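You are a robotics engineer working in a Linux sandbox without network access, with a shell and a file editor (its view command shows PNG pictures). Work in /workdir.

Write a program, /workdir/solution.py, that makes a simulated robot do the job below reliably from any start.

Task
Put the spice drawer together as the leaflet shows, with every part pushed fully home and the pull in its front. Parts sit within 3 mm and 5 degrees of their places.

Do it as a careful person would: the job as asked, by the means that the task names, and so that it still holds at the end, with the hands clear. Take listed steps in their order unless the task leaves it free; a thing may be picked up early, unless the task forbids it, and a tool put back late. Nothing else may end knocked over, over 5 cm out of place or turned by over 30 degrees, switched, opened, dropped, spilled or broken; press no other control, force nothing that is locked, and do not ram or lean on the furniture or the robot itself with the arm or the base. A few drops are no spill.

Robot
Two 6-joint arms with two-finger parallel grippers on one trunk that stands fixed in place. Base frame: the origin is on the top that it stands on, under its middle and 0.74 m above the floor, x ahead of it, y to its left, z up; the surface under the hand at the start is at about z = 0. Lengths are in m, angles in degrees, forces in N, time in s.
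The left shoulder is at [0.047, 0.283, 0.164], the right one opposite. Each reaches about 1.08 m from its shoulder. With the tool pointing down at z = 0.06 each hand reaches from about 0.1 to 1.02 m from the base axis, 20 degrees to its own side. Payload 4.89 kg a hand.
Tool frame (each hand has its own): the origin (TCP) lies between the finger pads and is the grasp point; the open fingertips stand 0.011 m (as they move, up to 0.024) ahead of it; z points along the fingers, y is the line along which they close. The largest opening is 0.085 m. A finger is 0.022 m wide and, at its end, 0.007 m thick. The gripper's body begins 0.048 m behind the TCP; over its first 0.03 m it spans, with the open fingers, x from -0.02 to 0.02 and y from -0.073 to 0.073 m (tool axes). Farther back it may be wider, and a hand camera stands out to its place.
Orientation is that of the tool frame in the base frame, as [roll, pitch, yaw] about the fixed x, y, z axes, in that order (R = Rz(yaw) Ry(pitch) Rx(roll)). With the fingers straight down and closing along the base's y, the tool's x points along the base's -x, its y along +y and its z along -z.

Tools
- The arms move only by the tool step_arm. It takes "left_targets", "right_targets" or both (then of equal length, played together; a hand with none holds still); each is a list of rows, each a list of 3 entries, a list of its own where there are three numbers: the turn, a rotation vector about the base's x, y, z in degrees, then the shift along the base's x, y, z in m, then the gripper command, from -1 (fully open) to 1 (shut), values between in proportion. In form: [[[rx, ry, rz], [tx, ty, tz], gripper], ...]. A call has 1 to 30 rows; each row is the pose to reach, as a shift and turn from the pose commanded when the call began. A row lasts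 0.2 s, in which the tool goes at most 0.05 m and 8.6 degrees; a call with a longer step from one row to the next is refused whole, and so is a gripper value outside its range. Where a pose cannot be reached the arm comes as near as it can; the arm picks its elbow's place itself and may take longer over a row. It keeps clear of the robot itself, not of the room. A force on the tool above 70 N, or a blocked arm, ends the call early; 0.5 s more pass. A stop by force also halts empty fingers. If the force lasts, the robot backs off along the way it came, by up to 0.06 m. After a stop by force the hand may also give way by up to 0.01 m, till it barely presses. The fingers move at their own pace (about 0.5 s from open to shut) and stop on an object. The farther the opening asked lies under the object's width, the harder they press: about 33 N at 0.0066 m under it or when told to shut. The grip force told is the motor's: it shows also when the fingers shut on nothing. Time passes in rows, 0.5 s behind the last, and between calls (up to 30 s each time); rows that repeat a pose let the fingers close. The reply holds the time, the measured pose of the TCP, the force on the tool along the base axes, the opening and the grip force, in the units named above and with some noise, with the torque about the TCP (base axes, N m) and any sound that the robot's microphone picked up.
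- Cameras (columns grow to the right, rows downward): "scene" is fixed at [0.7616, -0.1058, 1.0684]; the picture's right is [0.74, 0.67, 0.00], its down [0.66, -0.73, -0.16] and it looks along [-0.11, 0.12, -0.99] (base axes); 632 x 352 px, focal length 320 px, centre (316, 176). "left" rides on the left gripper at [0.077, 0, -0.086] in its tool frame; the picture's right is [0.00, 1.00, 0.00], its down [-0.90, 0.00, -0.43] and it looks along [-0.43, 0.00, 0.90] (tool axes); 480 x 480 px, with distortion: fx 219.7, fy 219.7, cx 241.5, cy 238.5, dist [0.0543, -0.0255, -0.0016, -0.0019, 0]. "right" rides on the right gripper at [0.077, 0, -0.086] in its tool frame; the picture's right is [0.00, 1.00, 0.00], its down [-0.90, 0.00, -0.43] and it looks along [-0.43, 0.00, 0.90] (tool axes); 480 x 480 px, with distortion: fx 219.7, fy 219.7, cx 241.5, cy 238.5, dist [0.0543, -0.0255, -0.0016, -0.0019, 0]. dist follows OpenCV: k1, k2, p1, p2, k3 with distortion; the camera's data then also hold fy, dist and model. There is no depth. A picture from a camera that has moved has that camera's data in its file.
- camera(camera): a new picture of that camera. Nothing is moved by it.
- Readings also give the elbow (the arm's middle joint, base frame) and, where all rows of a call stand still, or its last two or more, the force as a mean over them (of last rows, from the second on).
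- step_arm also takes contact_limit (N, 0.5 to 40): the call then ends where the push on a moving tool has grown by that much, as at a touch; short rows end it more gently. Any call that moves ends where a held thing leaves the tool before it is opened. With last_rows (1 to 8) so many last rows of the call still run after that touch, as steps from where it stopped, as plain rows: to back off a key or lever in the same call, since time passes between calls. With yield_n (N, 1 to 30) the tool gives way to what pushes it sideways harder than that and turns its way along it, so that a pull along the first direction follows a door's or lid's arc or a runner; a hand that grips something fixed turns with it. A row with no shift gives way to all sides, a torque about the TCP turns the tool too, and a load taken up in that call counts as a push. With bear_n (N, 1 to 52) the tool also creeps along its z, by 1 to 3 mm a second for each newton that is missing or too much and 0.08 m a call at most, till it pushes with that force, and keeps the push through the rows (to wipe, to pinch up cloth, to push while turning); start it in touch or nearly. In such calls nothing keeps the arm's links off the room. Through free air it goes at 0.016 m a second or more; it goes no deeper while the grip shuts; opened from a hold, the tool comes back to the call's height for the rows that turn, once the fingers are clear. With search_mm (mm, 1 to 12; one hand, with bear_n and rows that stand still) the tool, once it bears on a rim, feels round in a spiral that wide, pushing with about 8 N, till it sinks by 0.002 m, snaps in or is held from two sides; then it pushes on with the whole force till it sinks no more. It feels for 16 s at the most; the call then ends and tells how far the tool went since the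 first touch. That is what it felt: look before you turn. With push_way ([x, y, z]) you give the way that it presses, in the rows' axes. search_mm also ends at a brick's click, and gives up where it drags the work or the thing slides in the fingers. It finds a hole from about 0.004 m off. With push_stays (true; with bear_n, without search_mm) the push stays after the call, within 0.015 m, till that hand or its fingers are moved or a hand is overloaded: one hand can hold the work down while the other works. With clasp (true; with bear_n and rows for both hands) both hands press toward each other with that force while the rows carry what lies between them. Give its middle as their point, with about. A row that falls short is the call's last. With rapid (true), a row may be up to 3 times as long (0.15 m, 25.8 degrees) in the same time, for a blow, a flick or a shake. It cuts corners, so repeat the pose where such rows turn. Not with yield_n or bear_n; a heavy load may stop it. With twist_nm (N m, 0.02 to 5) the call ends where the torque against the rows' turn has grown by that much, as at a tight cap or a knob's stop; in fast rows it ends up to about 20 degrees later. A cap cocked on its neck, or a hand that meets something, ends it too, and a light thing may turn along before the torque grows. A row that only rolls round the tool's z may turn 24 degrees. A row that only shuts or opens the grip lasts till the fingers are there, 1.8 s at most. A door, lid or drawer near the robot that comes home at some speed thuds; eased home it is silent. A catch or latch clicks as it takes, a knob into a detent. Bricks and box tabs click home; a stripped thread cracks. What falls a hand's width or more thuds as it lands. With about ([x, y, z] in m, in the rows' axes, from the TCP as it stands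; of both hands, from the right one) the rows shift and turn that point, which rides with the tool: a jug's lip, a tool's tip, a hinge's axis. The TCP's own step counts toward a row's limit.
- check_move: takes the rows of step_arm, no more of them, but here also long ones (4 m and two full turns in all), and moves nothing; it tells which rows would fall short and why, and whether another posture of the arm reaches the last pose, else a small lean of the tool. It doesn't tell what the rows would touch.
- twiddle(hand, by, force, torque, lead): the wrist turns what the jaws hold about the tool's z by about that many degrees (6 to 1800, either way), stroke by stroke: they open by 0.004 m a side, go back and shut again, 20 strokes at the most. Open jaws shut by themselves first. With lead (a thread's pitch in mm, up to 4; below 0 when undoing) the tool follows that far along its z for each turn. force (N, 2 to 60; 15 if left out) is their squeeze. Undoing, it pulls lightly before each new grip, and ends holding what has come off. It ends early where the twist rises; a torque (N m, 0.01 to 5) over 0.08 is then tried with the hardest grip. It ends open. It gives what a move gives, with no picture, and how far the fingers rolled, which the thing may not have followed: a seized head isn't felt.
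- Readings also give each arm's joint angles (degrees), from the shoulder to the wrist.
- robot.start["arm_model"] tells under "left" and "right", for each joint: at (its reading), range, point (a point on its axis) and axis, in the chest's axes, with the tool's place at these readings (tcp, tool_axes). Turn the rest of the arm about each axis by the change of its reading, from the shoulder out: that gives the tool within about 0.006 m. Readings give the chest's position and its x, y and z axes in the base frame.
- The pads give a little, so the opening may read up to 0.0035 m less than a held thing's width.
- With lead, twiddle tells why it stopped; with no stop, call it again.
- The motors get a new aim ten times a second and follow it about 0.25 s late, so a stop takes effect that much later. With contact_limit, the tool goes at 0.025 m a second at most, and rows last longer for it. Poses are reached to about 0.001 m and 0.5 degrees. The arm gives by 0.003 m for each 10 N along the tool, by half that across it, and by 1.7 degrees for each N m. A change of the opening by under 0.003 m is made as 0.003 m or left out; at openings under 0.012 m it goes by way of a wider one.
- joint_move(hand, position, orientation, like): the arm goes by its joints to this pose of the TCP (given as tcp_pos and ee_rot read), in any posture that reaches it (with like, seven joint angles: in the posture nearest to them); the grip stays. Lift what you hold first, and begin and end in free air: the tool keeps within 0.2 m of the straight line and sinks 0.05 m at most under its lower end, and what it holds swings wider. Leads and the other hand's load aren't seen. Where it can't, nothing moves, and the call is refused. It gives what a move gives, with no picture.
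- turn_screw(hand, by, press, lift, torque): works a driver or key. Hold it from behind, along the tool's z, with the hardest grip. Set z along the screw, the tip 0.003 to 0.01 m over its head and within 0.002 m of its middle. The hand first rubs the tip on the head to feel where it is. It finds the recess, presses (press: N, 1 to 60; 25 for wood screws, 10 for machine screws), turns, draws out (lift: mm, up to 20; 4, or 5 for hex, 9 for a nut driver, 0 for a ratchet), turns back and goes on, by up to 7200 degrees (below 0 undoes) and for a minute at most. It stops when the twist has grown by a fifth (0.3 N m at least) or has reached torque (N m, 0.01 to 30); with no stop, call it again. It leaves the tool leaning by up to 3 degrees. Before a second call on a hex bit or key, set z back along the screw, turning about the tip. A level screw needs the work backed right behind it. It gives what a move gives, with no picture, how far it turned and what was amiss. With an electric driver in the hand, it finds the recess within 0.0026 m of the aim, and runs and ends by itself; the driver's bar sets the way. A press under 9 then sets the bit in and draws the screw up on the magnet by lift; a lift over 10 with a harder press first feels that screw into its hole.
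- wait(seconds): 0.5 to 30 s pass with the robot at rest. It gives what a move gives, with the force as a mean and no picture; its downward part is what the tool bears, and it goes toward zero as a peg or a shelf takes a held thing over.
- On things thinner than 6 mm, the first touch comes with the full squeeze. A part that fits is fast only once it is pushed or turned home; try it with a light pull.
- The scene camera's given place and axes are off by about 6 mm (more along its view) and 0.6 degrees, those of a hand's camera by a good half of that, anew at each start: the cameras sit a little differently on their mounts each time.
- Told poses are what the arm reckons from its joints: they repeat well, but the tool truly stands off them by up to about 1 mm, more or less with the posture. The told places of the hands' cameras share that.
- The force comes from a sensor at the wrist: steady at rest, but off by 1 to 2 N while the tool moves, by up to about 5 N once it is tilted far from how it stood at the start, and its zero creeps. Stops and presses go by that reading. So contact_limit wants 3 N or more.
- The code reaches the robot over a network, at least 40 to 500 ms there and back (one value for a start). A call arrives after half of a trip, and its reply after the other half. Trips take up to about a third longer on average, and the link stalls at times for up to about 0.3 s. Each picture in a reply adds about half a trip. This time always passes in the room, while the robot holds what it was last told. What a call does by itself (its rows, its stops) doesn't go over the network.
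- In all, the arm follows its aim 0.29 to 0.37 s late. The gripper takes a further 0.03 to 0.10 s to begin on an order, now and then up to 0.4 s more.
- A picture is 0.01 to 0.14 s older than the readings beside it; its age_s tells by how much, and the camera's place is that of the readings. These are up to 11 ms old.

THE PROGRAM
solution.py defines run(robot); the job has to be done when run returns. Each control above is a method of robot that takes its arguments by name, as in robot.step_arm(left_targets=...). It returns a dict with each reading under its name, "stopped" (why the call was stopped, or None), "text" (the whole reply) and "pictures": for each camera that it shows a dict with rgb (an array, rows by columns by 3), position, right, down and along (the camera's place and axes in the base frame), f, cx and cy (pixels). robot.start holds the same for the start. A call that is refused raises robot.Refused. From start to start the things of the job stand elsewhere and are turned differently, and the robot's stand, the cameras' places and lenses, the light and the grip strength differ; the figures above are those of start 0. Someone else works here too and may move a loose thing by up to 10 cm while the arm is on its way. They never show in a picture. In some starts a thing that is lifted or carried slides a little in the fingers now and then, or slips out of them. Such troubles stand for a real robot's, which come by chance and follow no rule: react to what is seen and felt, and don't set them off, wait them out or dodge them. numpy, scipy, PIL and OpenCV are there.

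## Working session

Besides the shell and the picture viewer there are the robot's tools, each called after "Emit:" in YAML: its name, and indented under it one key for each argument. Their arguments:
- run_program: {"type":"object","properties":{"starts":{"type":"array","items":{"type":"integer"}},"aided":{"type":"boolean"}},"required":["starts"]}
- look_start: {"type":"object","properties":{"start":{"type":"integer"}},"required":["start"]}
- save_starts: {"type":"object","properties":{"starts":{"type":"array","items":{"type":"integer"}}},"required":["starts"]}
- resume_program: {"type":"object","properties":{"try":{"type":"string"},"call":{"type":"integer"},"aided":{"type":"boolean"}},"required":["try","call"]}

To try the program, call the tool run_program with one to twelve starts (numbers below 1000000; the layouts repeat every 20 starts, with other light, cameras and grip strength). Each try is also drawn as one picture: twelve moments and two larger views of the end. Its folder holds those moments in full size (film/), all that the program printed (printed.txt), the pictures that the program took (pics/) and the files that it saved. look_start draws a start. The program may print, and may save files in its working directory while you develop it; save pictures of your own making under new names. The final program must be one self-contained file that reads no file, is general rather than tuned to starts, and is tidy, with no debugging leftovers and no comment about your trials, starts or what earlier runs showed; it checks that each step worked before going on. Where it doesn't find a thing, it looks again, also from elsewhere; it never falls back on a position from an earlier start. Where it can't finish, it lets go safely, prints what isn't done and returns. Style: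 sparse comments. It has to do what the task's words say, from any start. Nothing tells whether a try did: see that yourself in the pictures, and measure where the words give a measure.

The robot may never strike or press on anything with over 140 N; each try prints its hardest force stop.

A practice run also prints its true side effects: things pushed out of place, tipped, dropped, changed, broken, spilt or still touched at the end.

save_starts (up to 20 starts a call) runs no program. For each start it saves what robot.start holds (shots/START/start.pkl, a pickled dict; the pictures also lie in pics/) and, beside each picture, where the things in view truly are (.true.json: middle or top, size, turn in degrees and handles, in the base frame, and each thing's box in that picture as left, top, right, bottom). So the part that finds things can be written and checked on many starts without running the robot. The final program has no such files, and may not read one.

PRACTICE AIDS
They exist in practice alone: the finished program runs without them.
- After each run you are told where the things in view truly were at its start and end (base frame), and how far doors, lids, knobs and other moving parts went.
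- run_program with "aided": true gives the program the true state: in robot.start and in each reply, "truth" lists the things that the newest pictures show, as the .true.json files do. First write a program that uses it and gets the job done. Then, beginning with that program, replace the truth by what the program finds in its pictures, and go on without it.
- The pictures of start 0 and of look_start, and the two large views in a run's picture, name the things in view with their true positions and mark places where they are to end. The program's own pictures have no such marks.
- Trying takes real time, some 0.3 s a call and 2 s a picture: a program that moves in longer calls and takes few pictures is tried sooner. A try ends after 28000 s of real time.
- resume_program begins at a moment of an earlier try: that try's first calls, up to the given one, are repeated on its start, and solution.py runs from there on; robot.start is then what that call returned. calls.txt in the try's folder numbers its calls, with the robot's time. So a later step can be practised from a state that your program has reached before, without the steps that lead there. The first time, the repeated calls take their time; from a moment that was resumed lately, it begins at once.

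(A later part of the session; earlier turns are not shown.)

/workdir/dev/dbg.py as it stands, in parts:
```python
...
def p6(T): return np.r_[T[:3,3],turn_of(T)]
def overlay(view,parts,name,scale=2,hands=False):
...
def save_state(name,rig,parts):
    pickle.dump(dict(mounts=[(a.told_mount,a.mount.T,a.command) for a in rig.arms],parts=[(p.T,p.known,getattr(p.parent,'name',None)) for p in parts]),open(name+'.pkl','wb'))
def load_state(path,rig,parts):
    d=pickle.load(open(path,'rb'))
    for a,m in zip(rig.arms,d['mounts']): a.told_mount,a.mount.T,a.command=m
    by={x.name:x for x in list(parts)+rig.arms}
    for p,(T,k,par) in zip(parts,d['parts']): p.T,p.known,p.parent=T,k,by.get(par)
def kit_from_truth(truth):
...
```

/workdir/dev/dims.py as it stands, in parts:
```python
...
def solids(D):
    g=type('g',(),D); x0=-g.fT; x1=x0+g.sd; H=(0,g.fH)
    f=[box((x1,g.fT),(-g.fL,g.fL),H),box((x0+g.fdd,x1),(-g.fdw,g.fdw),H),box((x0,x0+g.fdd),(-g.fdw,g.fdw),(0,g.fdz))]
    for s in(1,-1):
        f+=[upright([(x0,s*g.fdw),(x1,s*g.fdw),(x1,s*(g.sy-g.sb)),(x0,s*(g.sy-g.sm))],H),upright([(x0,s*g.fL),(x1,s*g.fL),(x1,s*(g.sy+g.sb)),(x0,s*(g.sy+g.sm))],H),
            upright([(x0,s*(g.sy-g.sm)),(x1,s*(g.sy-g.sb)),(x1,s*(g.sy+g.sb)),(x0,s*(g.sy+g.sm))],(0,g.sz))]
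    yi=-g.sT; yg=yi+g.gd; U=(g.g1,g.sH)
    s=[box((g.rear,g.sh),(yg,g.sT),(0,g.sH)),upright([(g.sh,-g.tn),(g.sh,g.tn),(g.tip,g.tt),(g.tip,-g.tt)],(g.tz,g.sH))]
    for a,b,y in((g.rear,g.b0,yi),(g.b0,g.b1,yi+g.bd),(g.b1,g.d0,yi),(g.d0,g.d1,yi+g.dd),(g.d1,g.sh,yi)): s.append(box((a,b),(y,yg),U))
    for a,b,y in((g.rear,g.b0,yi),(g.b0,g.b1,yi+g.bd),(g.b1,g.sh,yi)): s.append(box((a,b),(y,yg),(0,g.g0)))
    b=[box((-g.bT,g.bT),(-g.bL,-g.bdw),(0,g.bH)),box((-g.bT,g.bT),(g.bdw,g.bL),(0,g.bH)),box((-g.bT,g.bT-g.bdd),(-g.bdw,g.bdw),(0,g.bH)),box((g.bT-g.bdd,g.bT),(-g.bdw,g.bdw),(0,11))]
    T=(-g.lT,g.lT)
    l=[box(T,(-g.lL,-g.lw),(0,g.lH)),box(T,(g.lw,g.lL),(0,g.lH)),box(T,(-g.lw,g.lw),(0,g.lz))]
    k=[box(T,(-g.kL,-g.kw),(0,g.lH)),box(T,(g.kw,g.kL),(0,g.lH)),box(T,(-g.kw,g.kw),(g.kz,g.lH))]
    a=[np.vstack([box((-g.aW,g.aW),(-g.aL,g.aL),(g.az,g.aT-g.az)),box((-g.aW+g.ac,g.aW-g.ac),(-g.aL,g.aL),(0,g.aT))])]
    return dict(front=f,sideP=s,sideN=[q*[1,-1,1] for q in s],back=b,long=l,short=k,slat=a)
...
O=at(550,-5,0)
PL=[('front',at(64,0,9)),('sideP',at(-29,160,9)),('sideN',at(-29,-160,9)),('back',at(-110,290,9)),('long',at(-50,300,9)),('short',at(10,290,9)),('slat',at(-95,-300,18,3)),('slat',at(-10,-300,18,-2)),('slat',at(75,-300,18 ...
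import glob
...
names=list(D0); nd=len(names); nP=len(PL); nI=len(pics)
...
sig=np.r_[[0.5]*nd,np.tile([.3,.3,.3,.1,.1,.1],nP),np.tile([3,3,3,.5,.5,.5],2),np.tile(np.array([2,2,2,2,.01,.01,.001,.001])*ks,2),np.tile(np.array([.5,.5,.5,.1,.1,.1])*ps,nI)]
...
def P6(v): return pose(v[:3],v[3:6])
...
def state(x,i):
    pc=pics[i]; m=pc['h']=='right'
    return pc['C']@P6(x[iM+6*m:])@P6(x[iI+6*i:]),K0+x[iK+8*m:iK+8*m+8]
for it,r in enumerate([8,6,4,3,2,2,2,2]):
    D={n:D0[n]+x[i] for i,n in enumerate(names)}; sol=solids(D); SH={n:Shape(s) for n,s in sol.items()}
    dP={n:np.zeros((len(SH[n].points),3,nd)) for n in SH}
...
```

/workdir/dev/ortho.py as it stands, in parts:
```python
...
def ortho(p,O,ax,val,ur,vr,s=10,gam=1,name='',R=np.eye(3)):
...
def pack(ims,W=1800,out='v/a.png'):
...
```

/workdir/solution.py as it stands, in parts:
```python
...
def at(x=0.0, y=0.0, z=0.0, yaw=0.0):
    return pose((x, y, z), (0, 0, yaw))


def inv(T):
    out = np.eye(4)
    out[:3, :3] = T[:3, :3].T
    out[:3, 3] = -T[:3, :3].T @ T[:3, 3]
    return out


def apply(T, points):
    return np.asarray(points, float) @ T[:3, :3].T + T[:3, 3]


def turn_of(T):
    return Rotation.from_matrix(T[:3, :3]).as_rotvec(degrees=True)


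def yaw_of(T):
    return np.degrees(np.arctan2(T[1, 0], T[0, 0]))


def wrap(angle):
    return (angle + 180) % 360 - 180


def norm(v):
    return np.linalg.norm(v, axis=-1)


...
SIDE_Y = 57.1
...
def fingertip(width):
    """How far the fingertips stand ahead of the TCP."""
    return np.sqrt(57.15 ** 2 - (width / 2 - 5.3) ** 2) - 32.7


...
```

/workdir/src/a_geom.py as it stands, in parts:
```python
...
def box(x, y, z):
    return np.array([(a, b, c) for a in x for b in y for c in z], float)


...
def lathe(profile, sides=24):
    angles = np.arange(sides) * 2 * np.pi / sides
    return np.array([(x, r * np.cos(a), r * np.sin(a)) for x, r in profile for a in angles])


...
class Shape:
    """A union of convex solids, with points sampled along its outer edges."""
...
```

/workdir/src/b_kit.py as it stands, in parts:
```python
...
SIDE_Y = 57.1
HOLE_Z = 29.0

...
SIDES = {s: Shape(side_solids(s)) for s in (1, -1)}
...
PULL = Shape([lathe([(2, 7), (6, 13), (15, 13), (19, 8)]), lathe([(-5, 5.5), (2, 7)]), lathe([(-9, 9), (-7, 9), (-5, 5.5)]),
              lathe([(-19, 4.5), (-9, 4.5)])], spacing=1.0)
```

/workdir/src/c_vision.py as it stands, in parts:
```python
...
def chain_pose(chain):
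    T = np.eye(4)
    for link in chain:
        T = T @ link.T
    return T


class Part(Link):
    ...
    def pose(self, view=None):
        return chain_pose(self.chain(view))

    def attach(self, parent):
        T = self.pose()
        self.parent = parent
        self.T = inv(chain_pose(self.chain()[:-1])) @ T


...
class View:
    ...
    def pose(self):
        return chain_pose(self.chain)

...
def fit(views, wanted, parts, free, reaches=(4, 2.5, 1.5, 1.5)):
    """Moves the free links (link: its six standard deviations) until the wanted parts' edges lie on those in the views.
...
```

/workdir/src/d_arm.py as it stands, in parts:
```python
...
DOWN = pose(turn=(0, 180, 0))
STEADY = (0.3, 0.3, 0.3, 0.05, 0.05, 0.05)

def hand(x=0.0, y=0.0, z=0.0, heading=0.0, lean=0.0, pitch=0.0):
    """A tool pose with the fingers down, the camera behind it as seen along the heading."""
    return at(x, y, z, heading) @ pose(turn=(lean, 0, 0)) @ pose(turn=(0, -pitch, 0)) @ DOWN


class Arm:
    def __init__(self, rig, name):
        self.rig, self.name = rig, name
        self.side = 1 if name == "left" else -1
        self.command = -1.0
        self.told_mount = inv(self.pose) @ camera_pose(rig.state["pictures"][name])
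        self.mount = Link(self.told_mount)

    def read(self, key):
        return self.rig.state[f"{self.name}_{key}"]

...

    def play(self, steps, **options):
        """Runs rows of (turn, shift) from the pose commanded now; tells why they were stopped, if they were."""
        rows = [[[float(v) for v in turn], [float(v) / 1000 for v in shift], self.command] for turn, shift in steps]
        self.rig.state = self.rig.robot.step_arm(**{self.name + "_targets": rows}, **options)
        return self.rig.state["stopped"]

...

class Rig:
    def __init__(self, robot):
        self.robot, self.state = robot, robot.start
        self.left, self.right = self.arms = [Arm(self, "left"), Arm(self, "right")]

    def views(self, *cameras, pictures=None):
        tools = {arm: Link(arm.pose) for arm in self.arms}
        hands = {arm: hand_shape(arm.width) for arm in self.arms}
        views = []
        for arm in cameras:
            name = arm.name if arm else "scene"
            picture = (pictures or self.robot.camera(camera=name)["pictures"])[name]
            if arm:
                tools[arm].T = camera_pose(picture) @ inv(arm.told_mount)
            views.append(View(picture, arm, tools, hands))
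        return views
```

Emit:
run_program:
  starts: [0]

```text
start 0: the program ran to its end; ended at 155 s after 116 calls; force stops 0; side effects: none; picture: runs/009_start0/film.png
truly, at the start (base frame, m): left drawer side middle [0.521, -0.115, 0.035], turned 90.0 degrees; right drawer side middle [0.521, 0.205, 0.035], turned 90.0 degrees; cedar bottom slat middle [0.455, -0.255, 0.021], turned 93.0 degrees; cedar bottom slat middle [0.54, -0.255, 0.021], turned 88.0 degrees; cedar bottom slat middle [0.625, -0.255, 0.021], turned 92.0 degrees; ash drawer back middle [0.44, 0.335, 0.035], turned 90.0 degrees; long cherry divider middle [0.5, 0.345, 0.027], turned 90.0 degrees; short cherry divider middle [0.56, 0.335, 0.027], turned 90.0 degrees; turned beech pull middle [0.649, 0.301, 0.022], turned 90.0 degrees; walnut drawer front middle [0.614, 0.045, 0.038], turned 90.0 degrees; spice drawer kit board middle [0.55, 0.045, 0.011], turned 90.0 degrees
truly, at the end (base frame, m): left drawer side middle [0.521, -0.115, 0.035], turned 90.0 degrees; right drawer side middle [0.521, 0.205, 0.035], turned 90.0 degrees; cedar bottom slat middle [0.455, -0.255, 0.021], turned 93.0 degrees; cedar bottom slat middle [0.54, -0.255, 0.021], turned 88.0 degrees; cedar bottom slat middle [0.625, -0.255, 0.021], turned 92.0 degrees; ash drawer back middle [0.44, 0.335, 0.035], turned 90.0 degrees; long cherry divider middle [0.5, 0.345, 0.027], turned 90.0 degrees; short cherry divider middle [0.56, 0.335, 0.027], turned 90.0 degrees; turned beech pull middle [0.649, 0.301, 0.022], turned 90.0 degrees; walnut drawer front middle [0.614, 0.045, 0.038], turned 90.0 degrees; spice drawer kit board middle [0.55, 0.045, 0.011], turned 90.0 degrees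; spice drawer leaflet middle [0.231, 0.133, 0.133], turned 81.0 degrees
[0.6505, 0.231, 0.2895] [0.5134, -0.2257, 0.2873]
[519.8  60.3 149.5   0.   -0.   -0. ]
(0, 0, 0, 0, 0, 0)  0.1 -0.1  0.5 |  0.1  0.0  0.4 | -0.1  0.1  0.2 |  0.4 -0.5  0.4 |  0.3 -0.4  0.3 [0. 0. 0.]
(0, 0, 0, 0, 0, 0)  0.3 -0.2  0.1 |  0.2 -0.1  0.2 |  0.5 -0.5  0.2 |  0.4 -0.1  0.2 |  0.4 -0.4  0.0 [0. 0. 0.]
(0, 1, 0, 0, 0, 0)  0.3 -0.2  0.6 |  0.3 -0.2  0.4 |  0.2 -0.4  0.4 |  0.3 -0.1  0.4 |  0.4 -0.3  0.1 [0. 0. 0.]
(1, 0, 0, 0, 0, 0) -0.3  0.0  0.9 | -0.3  0.1  0.6 | -0.2  0.1  0.4 | -0.3  0.1  0.4 |  0.1  0.2  0.5 [0. 0. 0.]
(0, 0, 0, 0.5, 0, 0)  0.5 -0.6  1.0 |  0.4 -0.6  0.1 |  0.4 -0.6  0.2 |  0.3 -0.5  0.5 |  0.4 -0.5  0.1 [-0.  -0.1  0. ]
(0, 0, 0, 0, 0.5, 0.5)  0.4 -0.4  0.3 |  0.4 -0.4  0.3 |  0.5 -0.7  0.3 |  0.4 -0.2  0.4 |  0.4 -0.2  0.4 [ 0.1 -0.2 -0. ]
(0, 0, 0, 0, 0, 0)  0.0 -0.3  0.5 |  0.1 -0.4  0.6 |  0.1 -0.4  0.5 |  0.2 -0.4  0.3 |  0.5 -0.4  0.4 [-0.2  0.   0. ]
long rest [ 0.4 -0.4  0.4 -0.2  0.   0. ]
3 0.4 -0.1 0.0 | 0.3 -0.1 0.0 | 0.3 -0.1 0.0 | 0.8 -0.1 0.0 | 0.8 -0.1 0.0 | 0.8 -0.1 0.0 | 1.5 -0.1 0.0
4 1.6 -0.1 0.0 | 1.2 0.3 -0.0 | 1.2 0.3 -0.0 | 1.6 0.6 -0.0 | 1.3 1.0 -0.0 | 1.3 1.0 -0.0 | 1.6 1.3 -0.0
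5 1.6 1.3 -0.0 | 1.6 1.3 0.5 | 1.6 1.3 0.5 | 1.6 1.3 0.5 | 1.6 1.3 1.0 | 1.6 1.3 1.0 | 1.6 1.3 1.5
[ 429.9  -160.2   129.9     0.15   -0.18  -47.4 ]
(0, 0, 0, 0, 0, 0) -0.1 -0.2  0.1 |  0.1  0.0  0.4 | -0.1  0.1  0.4 |  0.0  0.0  0.3 |  0.0  0.2  0.2 [-0.  -0.   0.1]
(0, 0, 0, 0, 0, 0)  0.1  0.1  0.1 |  0.1  0.0 -0.1 |  0.1  0.1  0.0 |  0.2  0.2  0.0 |  0.1  0.0 -0.1 [-0.  -0.   0.1]
(0, 1, 0, 0, 0, 0)  0.3  0.6  0.1 |  0.3  0.4  0.2 |  0.4  0.5  0.2 |  0.2  0.4  0.3 |  0.4  0.8 -0.2 [-0.  -0.   0.1]
(1, 0, 0, 0, 0, 0)  0.7  0.0  0.7 |  0.7  0.0  0.6 |  0.6  0.2  0.6 |  0.7 -0.1  0.6 |  0.6 -0.1  0.4 [-0.  -0.   0.1]
(0, 0, 0, 0.5, 0, 0)  0.2  0.2  0.0 |  0.3  0.0  0.3 |  0.2  0.2  0.4 |  0.2  0.1  0.1 |  0.4  0.1 -0.1 [-0.13  0.34  0.1 ]
(0, 0, 0, 0, 0.5, 0.5)  0.4  0.2  0.1 |  0.5  0.2  0.1 |  0.4  0.3  0.1 |  0.5  0.3  0.1 |  0.4  0.4  0.1 [0.03 0.21 0.  ]
(0, 0, 0, 0, 0, 0)  0.1  0.3  0.3 |  0.3  0.0  0.5 |  0.1  0.2  0.3 |  0.1  0.2  0.1 |  0.2  0.3  0.2 [0. 0. 0.]
long rest [0.2 0.3 0.2 0.  0.  0. ]
3 0.0 0.0 0.0 | 0.4 0.3 0.0 | 0.4 0.3 0.0 | 0.7 -0.0 -0.0 | 0.7 -0.0 -0.0 | 1.1 0.3 -0.0 | 1.1 0.3 -0.0
4 1.1 0.3 -0.0 | 1.4 0.6 0.1 | 1.4 0.6 -0.0 | 1.4 0.6 -0.0 | 1.1 1.0 0.0 | 1.5 1.4 0.0 | 1.5 1.4 0.0
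5 1.2 1.7 0.4 | 1.2 1.7 0.4 | 1.2 1.7 0.9 | 1.2 1.7 0.9 | 1.2 1.7 0.9 | 1.2 1.7 1.4 | 1.2 1.7 1.4
```

```bash
cd /workdir; python3 - <<'EOF'
s=open('src/d_arm.py').read()
a=s.index("    def play("); b=s.index("class Rig")
s=s[:a]+'''    def play(self, poses, **options):
        """Runs the poses as rows; tells why they were stopped, if they were."""
        base = self.aim
        rows = [[turn_of(T @ inv(base)).tolist(), ((T[:3, 3] - base[:3, 3]) / 1000).tolist(), self.command] for T in poses]
        self.rig.state = self.rig.robot.step_arm(**{self.name + "_targets": rows}, **options)
        stopped = self.rig.state["stopped"]
        self.aim = poses[-1]
        if stopped:
            path = [T for a, b in zip([base] + poses, poses) for T in between(a, b, 0.1, 0.1)]
            self.aim = min(path, key=lambda T: distance(T, self.pose))
        if distance(self.aim, self.pose) > 15 and (stopped or norm(self.force) < 10):
            self.aim = self.pose
        return stopped

    def go(self, *targets, pace=35.0, rest=0, **options):
        stops = [self.aim] + [snap(T) for T in targets]
        poses = [T for a, b in zip(stops, stops[1:]) for T in between(a, b, pace, 7.5)] + stops[-1:] * rest
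        for k in range(0, len(poses), 30):
            stopped = self.play(poses[k:k + 30], **options)
            if stopped:
                return stopped

    def shift(self, shift, **options):
        return self.go(pose(shift) @ self.aim, **options)

    def set_opening(self, width):
        self.command = float(np.clip(1 - 2 * width / 85, -1, 1))
        self.play([self.aim])


'''+s[b:]
s=s.replace("        self.command = -1.0\n","        self.command = -1.0\n        self.aim = self.pose\n")
s=s.replace("class Arm:",'''def from_angles(position, angles):
    T = pose(position)
    T[:3, :3] = Rotation.from_euler("xyz", angles, degrees=True).as_matrix()
    return T


def angles_of(T):
    return Rotation.from_matrix(T[:3, :3]).as_euler("xyz", degrees=True)


def snap(T):
    """The arm takes its aims in whole millimetres and half degrees."""
    return from_angles(np.round(T[:3, 3]), np.round(2 * angles_of(T)) / 2)


def distance(A, B):
    return norm(A[:3, 3] - B[:3, 3]) + norm(turn_of(A @ inv(B)))


def between(A, B, pace, swing):
    shift, turn = B[:3, 3] - A[:3, 3], turn_of(B @ inv(A))
    n = max(1, int(np.ceil(max(norm(shift) / pace, norm(turn) / swing) - 1e-6)))
    steps = np.tile(np.eye(4), (n, 1, 1))
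    shares = np.arange(1, n + 1)[:, None] / n
    steps[:, :3, :3] = Rotation.from_rotvec(shares * turn, degrees=True).as_matrix() @ A[:3, :3]
    steps[:, :3, 3] = A[:3, 3] + shares * shift
    return list(steps)


class Arm:''')
s=s.replace('''        T = np.eye(4)
        T[:3, :3] = Rotation.from_euler("xyz", self.read("ee_rot"), degrees=True).as_matrix()
        T[:3, 3] = 1000 * np.array(self.read("tcp_pos"))
        return T
''','''        return from_angles(1000 * np.array(self.read("tcp_pos")), self.read("ee_rot"))
''')
open('src/d_arm.py','w').write(s)
s=open('src/c_vision.py').read()
s=s.replace("- 32.7","- 33.4")
open('src/c_vision.py','w').write(s)
s=open('dev/dbg.py').read()
s=s.replace("a.mount.T,a.command) for","a.mount.T,a.command,a.aim) for").replace("a.mount.T,a.command=m","a.mount.T,a.command,a.aim=m")
s+='''
def extra(rig): return [l[:60] for l in rig.state['text'].split('\\n') if not l.startswith(('left_','right_','chest','clock')) and 'joints allow' not in l]
def quick_cal(rig,O,parts):
    views=[]
    for a in rig.arms:
        s=a.side
        rig.arms[a is rig.left].go(O@hand(0,-s*330,200))
        for T in (hand(60,s*200,150),hand(20,s*30,130,-s*90),hand(20,s*260,130,s*90),hand(60,s*70,130,0,-s*30)):
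            if abs(wrap(yaw_of(O@T)-yaw_of(a.pose)))>150: a.go(O@hand(20,s*150,150))
            a.go(O@T,rest=3); views+=rig.views(a)
        a.go(O@hand(0,s*330,200))
    free={p:(1,1,.1,.05,.05,.5) for p in parts[:9]}
    free.update({a.mount:(3,3,3,.4,.4,.4) for a in rig.arms}); free.update({v.tools[v.arm]:STEADY for v in views})
    fit(views,parts[:9],parts,free,(10,8,6,4,2.5,1.5,1.5))
'''
open('dev/dbg.py','w').write(s)
EOF
cat > dev/e3.py <<'EOF'
def run(robot):
    rig=Rig(robot); L,R=rig.arms
    O,parts=kit_from_truth(robot.start['truth']); front,sideP,sideN=parts[:3]
    def say(t,a): print(t,p6(inv(O)@a.pose@inv(DOWN)),a.force,a.read('wrist_torque'),'w',round(a.width,1),extra(rig))
    quick_cal(rig,O,parts)
    L.set_opening(30)
    G=sideP.T@hand(40,0,42)
    L.go(at(z=50)@G,G,rest=2)
    L.set_opening(0); sideP.attach(L)
    L.shift((0,0,62))
    place=at(-88.3,SIDE_Y,0)
    L.go(front.T@at(z=60)@place@inv(sideP.T),rest=3)
    R.go(O@hand(110,-80,150,0,40)); R.go(O@hand(100,-40,125,0,40),rest=3)
    def look(cams):
        vs=rig.views(*cams); t=vs[0].tools
        for k in range(2): r=fit(vs,[front,sideP],parts,{t[L]:STEADY,t[R]:STEADY,front:(1,1,.1,.05,.1,.5),sideP:(1,.3,1,.3,1,.3)})
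        off=t[L].T@inv(L.pose)
        return vs,off
    tail=np.array([83,0,5.4])
    def err(off): return apply(inv(front.T@place)@off@L.pose@sideP.T,tail)-tail-(0,0,52.6)
    vs,off=look((L,R)); print('inhand',p6(sideP.T@DOWN),'front',p6(inv(O)@front.T))
    for v in vs: overlay(v,parts,'h%s'%(v.arm.name))
    save_state('s1',rig,parts); print('saved at',rig.state['clock'])
    for dx,dy in [(0,0),(0,1),(0,-1),(0,.5),(0,-.5),(1,0),(-1,0),(-2,0),(0,2),(0,-2),(0,0)]:
        g=lambda z: inv(off)@front.T@at(dx,dy,52.6+z)@place@inv(sideP.T)
        L.go(g(2),pace=3,rest=1); e0=err(off); f0=L.force
        L.go(g(-2),pace=1,rest=2); print((dx,dy),'above',e0,'down',err(off),L.force-f0,extra(rig))
        L.go(g(7),pace=3,rest=2)
        vs,off=look((R,)); print('    inhand',p6(sideP.T@DOWN),'front',p6(inv(O)@front.T))
    dx,dy=0,2
    L.go(g(2),pace=3); L.go(g(-1),pace=1,rest=2); print('sweep',err(off),L.force)
    for dy in (1,0,-1,-2):
        L.go(g(-1),pace=1,rest=2); print('sweep',err(off),L.force)
    L.go(g(7),pace=3,rest=2)
    vs,off=look((R,L)); print('    inhand',p6(sideP.T@DOWN),'front',p6(inv(O)@front.T))
    for dx,dy in [(0,0),(0,.6),(0,-.6),(-1,0),(-1,.6),(-1,-.6)]:
        L.go(g(2),pace=3,rest=1); f0=L.force
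        L.go(g(-2),pace=1,rest=2); print((dx,dy),'down',err(off),L.force-f0)
        if (L.force-f0)[2]<2.5: break
    else: return
    for z in (-10,-25,-40,-46,-49,-51,-52,-53,-54,-55,-57,-60):
        L.go(g(z),pace=3,rest=2); print(z,err(off),L.force-f0,L.read('wrist_torque'),extra(rig))
    L.go(g(-53),rest=1)
    L.set_opening(25); sideP.attach(front); L.shift((0,0,70),rest=2)
    vs=rig.views(R,L)
    r=fit(vs,[front,sideP],parts,{front:(1,1,.5,.5,.5,1),sideP:(2,2,2,2,2,2)},(8,6,4,2.5,1.5,1.5)); print(p6(inv(O)@front.T),p6(sideP.T)); overlay(vs[0],parts,'end')
    save_state('s2',rig,parts)
EOF
cat src/[a-d]*.py dev/dbg.py dev/e3.py > solution.py
```

```text
(no output)
```

Emit:
run_program:
  starts: [2]
  aided: true

```text
start 2: the program ran to its end; ended at 152 s after 103 calls; force stops 0; side effects: none; picture: runs/010_start2/film.png
truly, at the start (base frame, m): left drawer side middle [0.521, -0.165, 0.035], turned 90.0 degrees; right drawer side middle [0.521, 0.155, 0.035], turned 90.0 degrees; cedar bottom slat middle [0.455, -0.305, 0.021], turned 93.0 degrees; cedar bottom slat middle [0.54, -0.305, 0.021], turned 88.0 degrees; cedar bottom slat middle [0.625, -0.305, 0.021], turned 92.0 degrees; ash drawer back middle [0.44, 0.285, 0.035], turned 90.0 degrees; long cherry divider middle [0.5, 0.295, 0.027], turned 90.0 degrees; short cherry divider middle [0.56, 0.285, 0.027], turned 90.0 degrees; turned beech pull middle [0.649, 0.251, 0.022], turned 90.0 degrees; walnut drawer front middle [0.614, -0.005, 0.038], turned 90.0 degrees; spice drawer kit board middle [0.55, -0.005, 0.011], turned 90.0 degrees; spice drawer leaflet middle [0.203, -0.023, 0.133], turned 90.0 degrees
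truly, at the end (base frame, m): left drawer side middle [0.521, -0.165, 0.035], turned 90.0 degrees; right drawer side middle [0.527, 0.049, 0.035], turned 90.0 degrees; cedar bottom slat middle [0.625, -0.305, 0.021], turned 92.0 degrees; ash drawer back middle [0.44, 0.285, 0.035], turned 90.0 degrees; long cherry divider middle [0.5, 0.295, 0.027], turned 90.0 degrees; short cherry divider middle [0.56, 0.285, 0.027], turned 90.0 degrees; turned beech pull middle [0.649, 0.251, 0.022], turned 93.0 degrees; walnut drawer front middle [0.615, -0.008, 0.038], turned 90.0 degrees; spice drawer kit board middle [0.55, -0.005, 0.011], turned 90.0 degrees; spice drawer leaflet middle [0.203, -0.023, 0.133], turned 90.0 degrees
and [39.76  0.23 41.94  0.06  0.11 -0.21] front [65.   -0.46  9.03 -0.07  0.07  0.16]
(0, -0.5) above [-0.63 -0.29  2.56] down [-0.22 -0.09 -1.54] [-0.2 -0.2  1.3] []
    inhand [39.9   0.26 41.88  0.05  0.06 -0.19] front [64.98 -0.69  9.04 -0.07  0.06  0.17]
(1, 0) above [0.25 0.11 2.29] down [ 0.32 -0.09 -0.44] [-0.8  0.3  3.3] []
    inhand [39.81  0.28 41.71  0.04  0.02 -0.12] front [65.07 -0.7   9.05 -0.08  0.07  0.12]
(-1, 0) above [-0.99 -0.08  1.72] down [-0.88 -0.08 -2.68] [ 0.  -0.1  0.6] []
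    inhand [39.65  0.32 42.03  0.03  0.08 -0.18] front [64.99 -1.12  9.06 -0.09  0.07  0.14]
(-2, 0) above [-2.31 -0.62  2.26] down [-1.98 -0.81 -0.89] [-0.8  0.5  3.5] []
    inhand [39.87  0.34 41.88  0.05  0.02 -0.16] front [65.05 -1.16  9.07 -0.1   0.07  0.14]
(0, 2) above [-0.02  1.88  1.95] down [ 0.64  1.31 -1.28] [ 0.2 -0.2  1.2] []
    inhand [39.68  0.33 41.96  0.05  0.   -0.11] front [65.07 -0.76  9.08 -0.1   0.06  0.07]
(0, -2) above [-0.4  -1.83  2.26] down [-0.27 -1.83 -0.69] [0.3 0.9 3.1] []
    inhand [39.72  0.42 42.01  0.02  0.05 -0.13] front [65.11 -0.81  9.08 -0.1   0.06  0.06]
(0, 0) above [0.21 0.32 2.25] down [ 0.47  0.32 -0.88] [-0.6  0.5  3.4] []
    inhand [39.88  0.43 41.75  0.05  0.03 -0.17] front [65.18 -0.77  9.08 -0.1   0.07  0.03]
sweep [ 0.15  2.62 -0.28] [-0.2  0.2  2.5]
sweep [ 0.65  2.09 -0.38] [-0.3  1.2  2.7]
sweep [ 0.75  1.46 -0.38] [-0.3  1.1  3.1]
sweep [-0.17 -0.71 -1.94] [ 0.  -0.2 -1.2]
sweep [ 0.22 -1.64 -1.24] [-0.1 -0.2 -0.5]
    inhand [39.97 -0.11 42.52 -0.26  0.01 -0.19] front [65.43 -2.44  9.06 -0.09  0.05  0.31]
(0, 0) down [ 0.54 -0.22 -1.08] [-0.2  0.8  0.9]
-10 [ 0.14 -0.25 -9.58] [-0.1  0.   0.1] [0.06, -0.04, 0.02] []
-25 [  0.24  -0.44 -24.68] [0.3 0.4 0. ] [0.01, 0.01, 0.0] []
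-40 [  0.05  -0.34 -38.98] [0.  0.3 0.1] [0.03, -0.04, 0.0] []
-46 [  0.25  -0.33 -45.68] [-0.1  0.3  0.3] [0.02, -0.03, 0.02] []
-49 [  0.45  -0.33 -48.78] [ 0.2 -0.1  1. ] [0.09, 0.0, 0.0] []
-51 [  0.46  -0.33 -50.98] [0.2 0.1 0.7] [0.06, -0.01, 0.01] []
-52 [  0.16  -0.43 -52.28] [-0.2  0.2  0.8] [0.05, -0.06, 0.0] []
-53 [  0.16  -0.43 -52.28] [0.1 0.4 0.9] [0.01, -0.01, 0.0] []
-54 [  0.32  -0.53 -52.61] [-0.3  0.6  3.3] [-0.02, -0.13, 0.01] []
-55 [  0.42  -0.46 -52.61] [-0.7  0.6  6.3] [0.07, -0.03, 0.01] []
-57 [  0.52  -0.46 -52.61] [-1.5  1.3  9.5] [0.01, -0.12, 0.04] []
-60 [  0.72  -0.57 -52.61] [-4.4  2.5 19.1] [0.1, 0.18, -0.02] []
[65.66 -3.55  8.91 -0.25  0.33  0.18] [-87.3   57.26  -0.05   0.6   -0.52   0.06]
```

```bash
cd /workdir; cat runs/010_start2/printed.txt | head -40
```

```text
inhand [39.92 -0.2  42.61 -0.12  0.   -0.13] front [64.81 -0.83  8.98 -0.04  0.05  0.14]
saved at 56.9
(0, 0) above [-0.52 -0.24  2.2 ] down [-0.52 -0.24 -1.3 ] [-0.5 -0.2  0.3] []
    inhand [39.76 -0.04 41.88 -0.    0.03 -0.21] front [64.93 -0.72  8.98 -0.05  0.06  0.18]
(0, 1) above [0.03 1.07 2.03] down [-0.12  0.64 -2.77] [0.6 0.4 0.2] []
    inhand [39.89  0.09 41.74  0.02  0.09 -0.2 ] front [64.92 -0.49  9.   -0.06  0.07  0.22]
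(0, -1) above [-0.04 -1.54  1.22] down [ 0.15 -1.47 -0.26] [-0.7  0.9  4. ] []
    inhand [39.76  0.17 42.01  0.02  0.1  -0.16] front [64.99 -0.47  9.01 -0.06  0.07  0.17]
(0, 0.5) above [-0.39  0.61  2.08] down [-0.39  0.32 -1.72] [-0.2 -0.5  0.3] []
    inhand [39.76  0.23 41.94  0.06  0.11 -0.21] front [65.   -0.46  9.03 -0.07  0.07  0.16]
(0, -0.5) above [-0.63 -0.29  2.56] down [-0.22 -0.09 -1.54] [-0.2 -0.2  1.3] []
    inhand [39.9   0.26 41.88  0.05  0.06 -0.19] front [64.98 -0.69  9.04 -0.07  0.06  0.17]
(1, 0) above [0.25 0.11 2.29] down [ 0.32 -0.09 -0.44] [-0.8  0.3  3.3] []
    inhand [39.81  0.28 41.71  0.04  0.02 -0.12] front [65.07 -0.7   9.05 -0.08  0.07  0.12]
(-1, 0) above [-0.99 -0.08  1.72] down [-0.88 -0.08 -2.68] [ 0.  -0.1  0.6] []
    inhand [39.65  0.32 42.03  0.03  0.08 -0.18] front [64.99 -1.12  9.06 -0.09  0.07  0.14]
(-2, 0) above [-2.31 -0.62  2.26] down [-1.98 -0.81 -0.89] [-0.8  0.5  3.5] []
    inhand [39.87  0.34 41.88  0.05  0.02 -0.16] front [65.05 -1.16  9.07 -0.1   0.07  0.14]
(0, 2) above [-0.02  1.88  1.95] down [ 0.64  1.31 -1.28] [ 0.2 -0.2  1.2] []
    inhand [39.68  0.33 41.96  0.05  0.   -0.11] front [65.07 -0.76  9.08 -0.1   0.06  0.07]
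(0, -2) above [-0.4  -1.83  2.26] down [-0.27 -1.83 -0.69] [0.3 0.9 3.1] []
    inhand [39.72  0.42 42.01  0.02  0.05 -0.13] front [65.11 -0.81  9.08 -0.1   0.06  0.06]
(0, 0) above [0.21 0.32 2.25] down [ 0.47  0.32 -0.88] [-0.6  0.5  3.4] []
    inhand [39.88  0.43 41.75  0.05  0.03 -0.17] front [65.18 -0.77  9.08 -0.1   0.07  0.03]
sweep [ 0.15  2.62 -0.28] [-0.2  0.2  2.5]
sweep [ 0.65  2.09 -0.38] [-0.3  1.2  2.7]
sweep [ 0.75  1.46 -0.38] [-0.3  1.1  3.1]
sweep [-0.17 -0.71 -1.94] [ 0.  -0.2 -1.2]
sweep [ 0.22 -1.64 -1.24] [-0.1 -0.2 -0.5]
    inhand [39.97 -0.11 42.52 -0.26  0.01 -0.19] front [65.43 -2.44  9.06 -0.09  0.05  0.31]
(0, 0) down [ 0.54 -0.22 -1.08] [-0.2  0.8  0.9]
-10 [ 0.14 -0.25 -9.58] [-0.1  0.   0.1] [0.06, -0.04, 0.02] []
-25 [  0.24  -0.44 -24.68] [0.3 0.4 0. ] [0.01, 0.01, 0.0] []
-40 [  0.05  -0.34 -38.98] [0.  0.3 0.1] [0.03, -0.04, 0.0] []
-46 [  0.25  -0.33 -45.68] [-0.1  0.3  0.3] [0.02, -0.03, 0.02] []
-49 [  0.45  -0.33 -48.78] [ 0.2 -0.1  1. ] [0.09, 0.0, 0.0] []
-51 [  0.46  -0.33 -50.98] [0.2 0.1 0.7] [0.06, -0.01, 0.01] []
-52 [  0.16  -0.43 -52.28] [-0.2  0.2  0.8] [0.05, -0.06, 0.0] []
-53 [  0.16  -0.43 -52.28] [0.1 0.4 0.9] [0.01, -0.01, 0.0] []
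-54 [  0.32  -0.53 -52.61] [-0.3  0.6  3.3] [-0.02, -0.13, 0.01] []
```

```bash
cd /workdir; cat > dev/o1.py <<'EOF'
from ortho import *
O=np.array([0.55,-0.0057,0]); cams=pickle.load(open('dev/cams.pkl','rb'))
def o(r,n,*a,**k):
    p=pickle.load(open(f'runs/{r}_start2/{n}.pkl','rb'))['pic']; C=cams[r+n][0]
    p['position']=C[:3,3]/1000; p['right'],p['down'],p['along']=C[:3,:3].T
    return ortho(p,O,*a,name=n,**k)
pack([o('005','f_out','yz',73,(-14,14),(52,24),12,0.45),o('005','p_side','xy',22,(75,122),(276,236),10),o('005','sr_top','xy',22,(75,122),(276,236),10),o('005','p_top','xy',22,(75,122),(276,236),10)],1900)
EOF
python3 dev/o1.py
```

```text
(no output)
```

View /workdir/v/a.png

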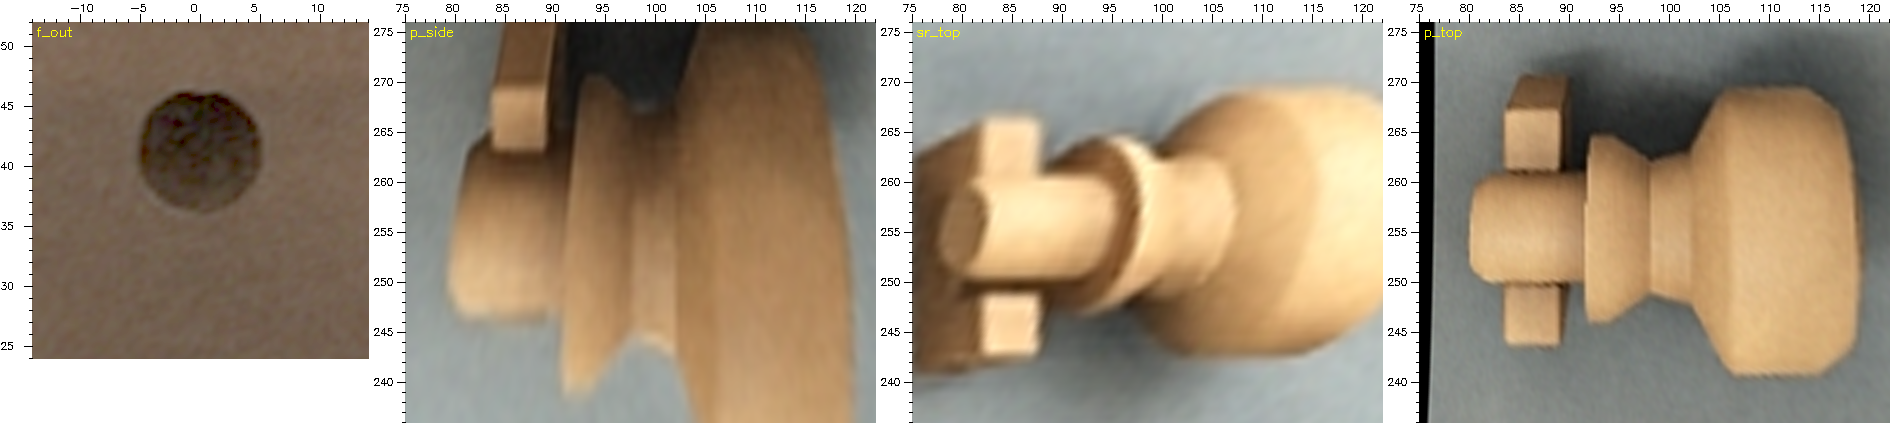

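```bash
cd /workdir; python3 - <<'EOF'
s=open('dev/dims.py').read()
s=s.replace("az=1.2)","az=1.2,p0=-19,pr0=4.2,pr=5,p1=-7,cr=8.7,p2=-5,p3=-1,nr=5.5,p4=3,nr2=6.5,p5=7,hr=13,p6=15,p7=19,er=9)")
s=s.replace("slat=a)","slat=a,pull=[lathe([(g.p0,g.pr0),(g.p0+1,g.pr),(g.p1,g.pr)]),lathe([(g.p1,g.cr),(g.p2,g.cr),(g.p3,g.nr)]),lathe([(g.p3,g.nr),(g.p4,g.nr2)]),lathe([(g.p4,g.nr2),(g.p5,g.hr),(g.p6,g.hr),(g.p7,g.er)])])")
s=s.replace("('slat',at(75,-300,18,2))]","('slat',at(75,-300,18,2)),('pull',at(99,256,22))]").replace("Shape(s) for","Shape(s,1 if n=='pull' else 2) for")
s=s.replace("def P6","sig[iM-6:iM]=[1,1,.3,.1,2,3]; sig[names.index('p0')]=.1\ndef P6")
s=s.replace("box((x1,g.fT)","box((x1,g.fT)")
open('dev/dims.py','w').write(s)
EOF
python3 dev/dims.py 0.001 1 | grep -E -A11 "^fL" | sed -n '1p;11p' | grep -oE "(p0=.*|^ \[.*)"
```

```text
p0=-19.00 pr0=4.20? pr=5.13 p1=-6.99? cr=8.58? p2=-4.94? p3=-0.96? nr=5.65? p4=2.85? nr2=6.64? p5=6.70? hr=13.07 p6=15.30? p7=18.97? er=9.35?
 [-0.18 -0.83 -0.21  0.    0.05 -0.31]]
```

```bash
cd /workdir; python3 - <<'EOF'
s=open('src/b_kit.py').read()
a=s.index("PULL = ")
s=s[:a]+'''PULL = Shape([lathe([(-19, 4.2), (-18, 5), (-7, 5)]), lathe([(-7, 8.5), (-5, 8.5), (-1, 5.6)]), lathe([(-1, 5.6), (3, 6.6)]),
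              lathe([(3, 6.6), (6.8, 13), (15.2, 13), (19, 9.3)])], spacing=1.0)
'''
s=s.replace("HOLE_Z = 29.0","HOLE_Z = 32.2")
open('src/b_kit.py','w').write(s)
s=open('src/d_arm.py').read()
s=s.replace("STEADY = (0.3, 0.3, 0.3, 0.05, 0.05, 0.05)","STEADY = (0.5, 0.5, 0.5, 0.06, 0.06, 0.06)\nCLEAR_Z = 130.0")
s=s.replace('''    def set_opening(''','''    def twist(self, T):
        """How far the wrist is turned from its middle at this pose."""
        way = T[:2, 3] - self.foot
        return wrap(yaw_of(T @ DOWN) - self.azimuth(way))

    def azimuth(self, way):
        return np.degrees(np.arctan2(way[1], way[0]) + self.side * np.arcsin(min(127 / norm(way), 1)))

    def travel(self, T, rest=2):
        """Goes up clear of the work, across, and down to T, turning the way that the wrist allows."""
        start = self.aim
        if distance(start, T) < 12:
            return self.go(T, rest=rest)
        top = max(CLEAR_Z, min(start[2, 3], T[2, 3]))
        up, over = (at(z=max(top - P[2, 3], 0)) @ P for P in (start, T))
        stops = [up, over, T]
        if abs(self.twist(up) - self.twist(over)) > 110:
            middle = (up[:3, 3] + over[:3, 3]) / 2
            stops.insert(1, hand(*middle, (self.twist(up) + self.twist(over)) / 2 + self.azimuth(middle[:2] - self.foot)))
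        return self.go(*stops, rest=rest)

    def set_opening(''')
s=s.replace("        self.aim = self.pose\n        self.told","        self.aim = self.pose\n        self.foot = 1000 * (np.array(rig.state[\"arm_model\"][name][\"point\"][0]) + rig.state[\"chest position\"])[:2]\n        self.error = np.eye(4)\n        self.told")
open('src/d_arm.py','w').write(s)
EOF
cat > dev/e5.py <<'EOF'
import itertools
RESTING=(1.5,1.5,.1,.05,.1,.7)
PLAY=(.6,1.0,.2,.3,.2,.7)
HELD=(1.5,.4,1.5,.3,1.5,.3)
class Job:
    def __init__(self,robot):
        self.rig=Rig(robot); self.left,self.right=self.rig.arms; self.n=0
    def log(self,*a): print('%5.0f'%self.rig.state['clock'],*a)
    def look(self,cams,wanted,extra_free={},reaches=(5,4,2.5,1.5,1.5),tag=''):
        vs=self.rig.views(*cams); t=vs[0].tools
        free={t[a]:STEADY for a in self.rig.arms}
        for p in wanted:
            if p.parent is None: free[p]=RESTING; p.T=at(*p.T[:2,3],p.z0,yaw_of(p.T))
            elif isinstance(p.parent,Part): free[p]=PLAY
            else: free[p]=HELD if p.shape in SIDES.values() or p.shape is PULL else (.4,1.5,1.5,1.5,.3,.3)
        if self.pull in free: free[self.pull]=(1.5,1.5,1,.01,2,3)
        free.update(extra_free)
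        r=fit(vs,wanted,self.parts,free,reaches)
        for a in cams: a.error=t[a].T@inv(a.pose)
        self.n+=1
        for v in vs: overlay(v,self.parts,'%02d%s_%s'%(self.n,tag,v.arm.name))
        self.log('look',self.n,tag,' '.join('%s %.2f/%d'%(p.name,*q) for p,q in r.items()))
        return r
    def built(self): return [self.front]+[p for p in self.parts if p.parent is self.front]
    def park(self,arm): arm.travel(self.O@hand(0,arm.side*330,200),rest=0)
    def pick(self,arm,part,grasp,width):
        arm.set_opening(width+24)
        arm.travel(at(z=55)@part.pose()@grasp,rest=3)
        self.look([arm],[part],tag='pick')
        G=inv(arm.error)@part.pose()@grasp
        arm.go(at(z=35)@G); s=arm.go(G,pace=5,contact_limit=8,rest=1)
        arm.set_opening(0); part.T=inv(arm.error@arm.pose)@part.pose(); part.parent=arm
        self.log('grip',part.name,s,arm.width,p6(inv(part.T@grasp)))
        arm.shift((0,0,15),pace=8)
    def lattice(self,arm,part,goal,keys,tol):
        ideal=inv(arm.error)@goal@inv(part.T); base=snap(ideal)
        steps=np.array(list(itertools.product((-1,0,1),repeat=3)))
        best=None
        for da in steps:
            T=from_angles(base[:3,3],angles_of(base)+0.5*da)
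            E=inv(goal)@arm.error@T@part.T
            e=(apply(E,keys)-keys)[None]+(steps@goal[:3,:3])[:,None]
            c=((e/tol)**2).sum(2).mean(1)+(norm(turn_of(E))/1.2)**2
            k=c.argmin()
            if best is None or c[k]<best[0]: best=(c[k],pose(steps[k])@T)
        return best[1]
    def lower(self,arm,part,goal,keys,tol,levels):
        keys=np.array(keys,float); tol=np.array(tol,float)
        def err(): return (apply(inv(goal)@arm.error@arm.pose@part.T,keys)-keys)
        f0=arm.force
        for level in levels:
            for dx,dy in [(0,0),(0,0),(0,.6),(0,-.6),(-.6,0),(.6,0),(-.6,.6),(-.6,-.6),(.6,.6),(.6,-.6),(0,1.2),(0,-1.2)]:
                line=self.lattice(arm,part,goal@at(dx,dy),keys,tol)
                line[2,3]=(inv(arm.error)@goal@inv(part.T))[2,3]
                arm.go(at(z=level+2)@line,pace=6); arm.go(at(z=level-3)@line,pace=2,rest=2)
                f=arm.force-f0; self.log('peck',level,dx,dy,err().ravel(),f)
                if f[2]<3: break
                arm.shift((0,0,5))
            else: raise RuntimeError('blocked')
        s=arm.go(at(z=2)@line,pace=4,contact_limit=6); self.log('down',err().ravel(),arm.force-f0,extra(self.rig))
        arm.go(at(z=-4)@line,pace=2,rest=2); self.log('press',err().ravel(),arm.force-f0,extra(self.rig))
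        arm.go(line); arm.set_opening(arm.width+12)
        part.T=inv(self.front.T)@arm.error@arm.pose@part.T; part.parent=self.front
        arm.shift((0,0,50))
    def other(self,arm): return self.rig.arms[arm is self.left]
    def anchored(self,a,b,part_axis):
        d=a-b; yaw=np.degrees(np.arctan2(d[1],d[0]))-part_axis
        return at(*((a+b)/2),yaw)
    def hover(self,arm,part,goal_fn,offset,watch):
        o=self.other(arm)
        arm.travel(goal_fn()@pose(offset)@inv(part.T),rest=0)
        if o.width>3: o.set_opening(0)
        o.travel(self.front.T@watch,rest=3)
        self.look([arm,o],self.built()+[part],tag='hover')
        self.log('inhand',p6(part.T@DOWN),'front',p6(inv(self.O)@self.front.T))
        return goal_fn()
    def check(self,arm,part):
        self.look([self.other(arm)],self.built(),{part:(1,1,2,1,1,1)},tag='check')
        for p in self.built()[1:]: self.log('   ',p.name,p6(p.T))
    def side(self,s):
        arm=self.left if s>0 else self.right; part=self.sides[s]
        self.park(self.other(arm))
        self.pick(arm,part,hand(40,0,42),10)
        fn=lambda: self.front.T@at(-5.4,s*SIDE_Y,0,-s*0.3)@at(-83)
        goal=self.hover(arm,part,fn,(0,0,60),hand(36,-s*15,102,0,s*40))
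        self.lower(arm,part,goal,[(83,0,5.4)],(.5,.3,9),[52.6])
        self.check(arm,part)
    def on_sides(self,x,z): return self.anchored(apply(self.sides[1].pose(),(x,0,z)),apply(self.sides[-1].pose(),(x,0,z)),90)
    def slat(self,k):
        arm=self.right; part=self.slats[k]
        self.park(self.left)
        self.pick(arm,part,hand(0,0,fingertip(48)-2,90),48)
        fn=lambda: self.on_sides(-87,5.4)@at(-24.15)
        goal=self.hover(arm,part,fn,(-8,0,0),hand(-118,101,100,0,-35))
        keys=np.array([(24,56,3),(24,-56,3)],float); f0=arm.force
        def err(): return (apply(inv(goal)@arm.error@arm.pose@part.T,keys)-keys)
        for dy,dz in [(0,0),(0,0),(.7,0),(-.7,0),(0,1),(0,-1)]:
            line=self.lattice(arm,part,goal@at(0,dy,dz),keys,np.array((3,.5,.5)))
            way=goal[:3,0]
            arm.go(pose(-3*way)@line,pace=3); arm.go(pose(4*way)@line,pace=2,rest=2)
            self.log('peck',dy,dz,err().ravel(),arm.force-f0)
            break
        self.look([arm,self.left],self.built()+[part],tag='entered'); self.log('front',p6(inv(self.O)@self.front.T),p6(inv(self.front.T)@part.pose()))
        s=arm.go(pose(52*way)@line,pace=3,contact_limit=5,rest=1); self.log('slid',err().ravel(),arm.force-f0,s)
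        arm.set_opening(54)
        part.T=inv(self.front.T)@arm.error@arm.pose@part.T; part.parent=self.front
        self.check(arm,part)
        arm.shift((0,0,14))
        D=inv(arm.error)@self.front.T
        z=fingertip(0)+3.5
        x=part.T[0,3]-24.15-7.5-5
        arm.go(D@hand(x,0,z+14,90)); arm.set_opening(0); arm.go(D@hand(x,0,z,90),pace=5,contact_limit=5)
        end=-9-48.3*(k+1)-7.5
        s=arm.go(D@hand(end+2,0,z,90),pace=4,contact_limit=6,rest=2); self.log('pushed',p6(inv(D)@arm.pose@DOWN),arm.force-f0,s,extra(self.rig))
        arm.shift(-6*way); arm.shift((0,0,70),rest=2)
        part.T=at(-9-48.3*k-24.15,0,5.2)
        self.look([arm,self.left],self.built(),{part:(2,1,.5,.5,.5,1),self.front:(3,2,.1,.05,.1,1)},(8,6,4,2.5,1.5,1.5),tag='check')
        self.log('front',p6(inv(self.O)@self.front.T))
        for p in self.built()[1:]: self.log('   ',p.name,p6(p.T))
    def fit_back(self):
        arm=self.left; part=self.back; self.park(self.right)
        self.pick(arm,part,hand(0,0,44,-90),10)
        goal=self.hover(arm,part,lambda:self.on_sides(-72,0),(0,0,59),hand(-45,-101,105,0,35))
        self.lower(arm,part,goal,[(0,55,0),(0,-55,0)],(.3,.6,9),[52]); self.check(arm,part)
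    def fit_long(self):
        arm=self.left; part=self.long; self.park(self.right)
        self.pick(arm,part,hand(0,0,38,-90),6)
        fn=lambda: self.anchored(apply(self.back.pose(),(1,0,11.2)),apply(self.front.T,(-5.1,0,11.2)),90)
        goal=self.hover(arm,part,fn,(0,0,54),hand(-5,-80,112,0,40))
        self.lower(arm,part,goal,[(0,75,0),(0,-75,0)],(.3,.5,9),[46.8,40.4]); self.check(arm,part)
    def fit_short(self):
        arm=self.left; part=self.short; self.park(self.right)
        self.pick(arm,part,hand(0,20,38,-90),6)
        def fn():
            T=self.on_sides(6,11.2); return T@at(0,0.7*(inv(T)@self.long.pose())[1,3])
        goal=self.hover(arm,part,fn,(0,0,48),hand(35,-101,105,0,35))
        self.lower(arm,part,goal,[(0,54,0),(0,-54,0)],(.3,.3,9),[40.8,17.7]); self.check(arm,part)
    def fit_pull(self):
        arm=self.left; part=self.pull; self.park(self.right)
        self.pick(arm,part,hand(11,0,fingertip(26)-7),26)
        goal=self.hover(arm,part,lambda:self.front.T@at(28,0,HOLE_Z),(6,0,0),hand(125,-75,85,0,40))
        save_state('s9',self.rig,self.parts); print('SAVED s9',self.rig.state['clock'])
        keys=np.array([(-19,0,0)],float); f0=arm.force
        def err(): return (apply(inv(goal)@arm.error@arm.pose@part.T,keys)-keys)
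        line=self.lattice(arm,part,goal,keys,np.array((3,.3,.3))); way=-goal[:3,0]
        for d in (-2,2,4,7,10,13):
            arm.go(pose(d*way)@line,pace=2,rest=2); self.log('pull',d,err(),arm.force-f0,extra(self.rig))
        self.look([arm,self.right],self.built()+[part],{self.front:(6,2,.1,.05,.1,1)},(12,8,6,4,2.5,1.5),tag='entered'); self.log('front',p6(inv(self.O)@self.front.T),p6(inv(self.front.T)@part.pose()))
        arm.set_opening(45); part.attach(self.front); arm.shift((0,0,80),rest=2); self.check(arm,part)
def run(robot):
    j=Job(robot); rig=j.rig
    j.O,j.parts=kit_from_truth(robot.start['truth']) if not RESUME else kit_from_truth([dict(name='front',centre=[.614,-.005],yaw=90)])
    for p in j.parts: p.z0=p.T[2,3]
    j.front,sp,sn,j.back,j.long,j.short,a,b,c,j.pull=j.parts; j.sides={1:sp,-1:sn}; j.slats=[a,b,c]
    steps=[lambda:quick_cal(rig,j.O,j.parts),lambda:j.side(1),lambda:j.side(-1),lambda:j.slat(0),lambda:j.slat(1),lambda:j.slat(2),j.fit_back,j.fit_long,j.fit_short,j.fit_pull]
    k0=0
    if RESUME: load_state(RESUME[0],rig,j.parts); k0=RESUME[1]+1
    for k in range(k0,len(steps)):
        steps[k](); save_state('s%d'%k if k<9 else 'end',rig,j.parts); print('SAVED',k,rig.state['clock'])
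RESUME=None
EOF
python3 - <<'EOF'
s=open('/workdir/src/d_arm.py').read()
s=s.replace('rig.state["arm_model"][name]','rig.robot.start["arm_model"][name]')
open('/workdir/src/d_arm.py','w').write(s)
EOF
cat src/[a-d]*.py dev/dbg.py dev/e5.py > solution.py
```

```text
(no output)
```

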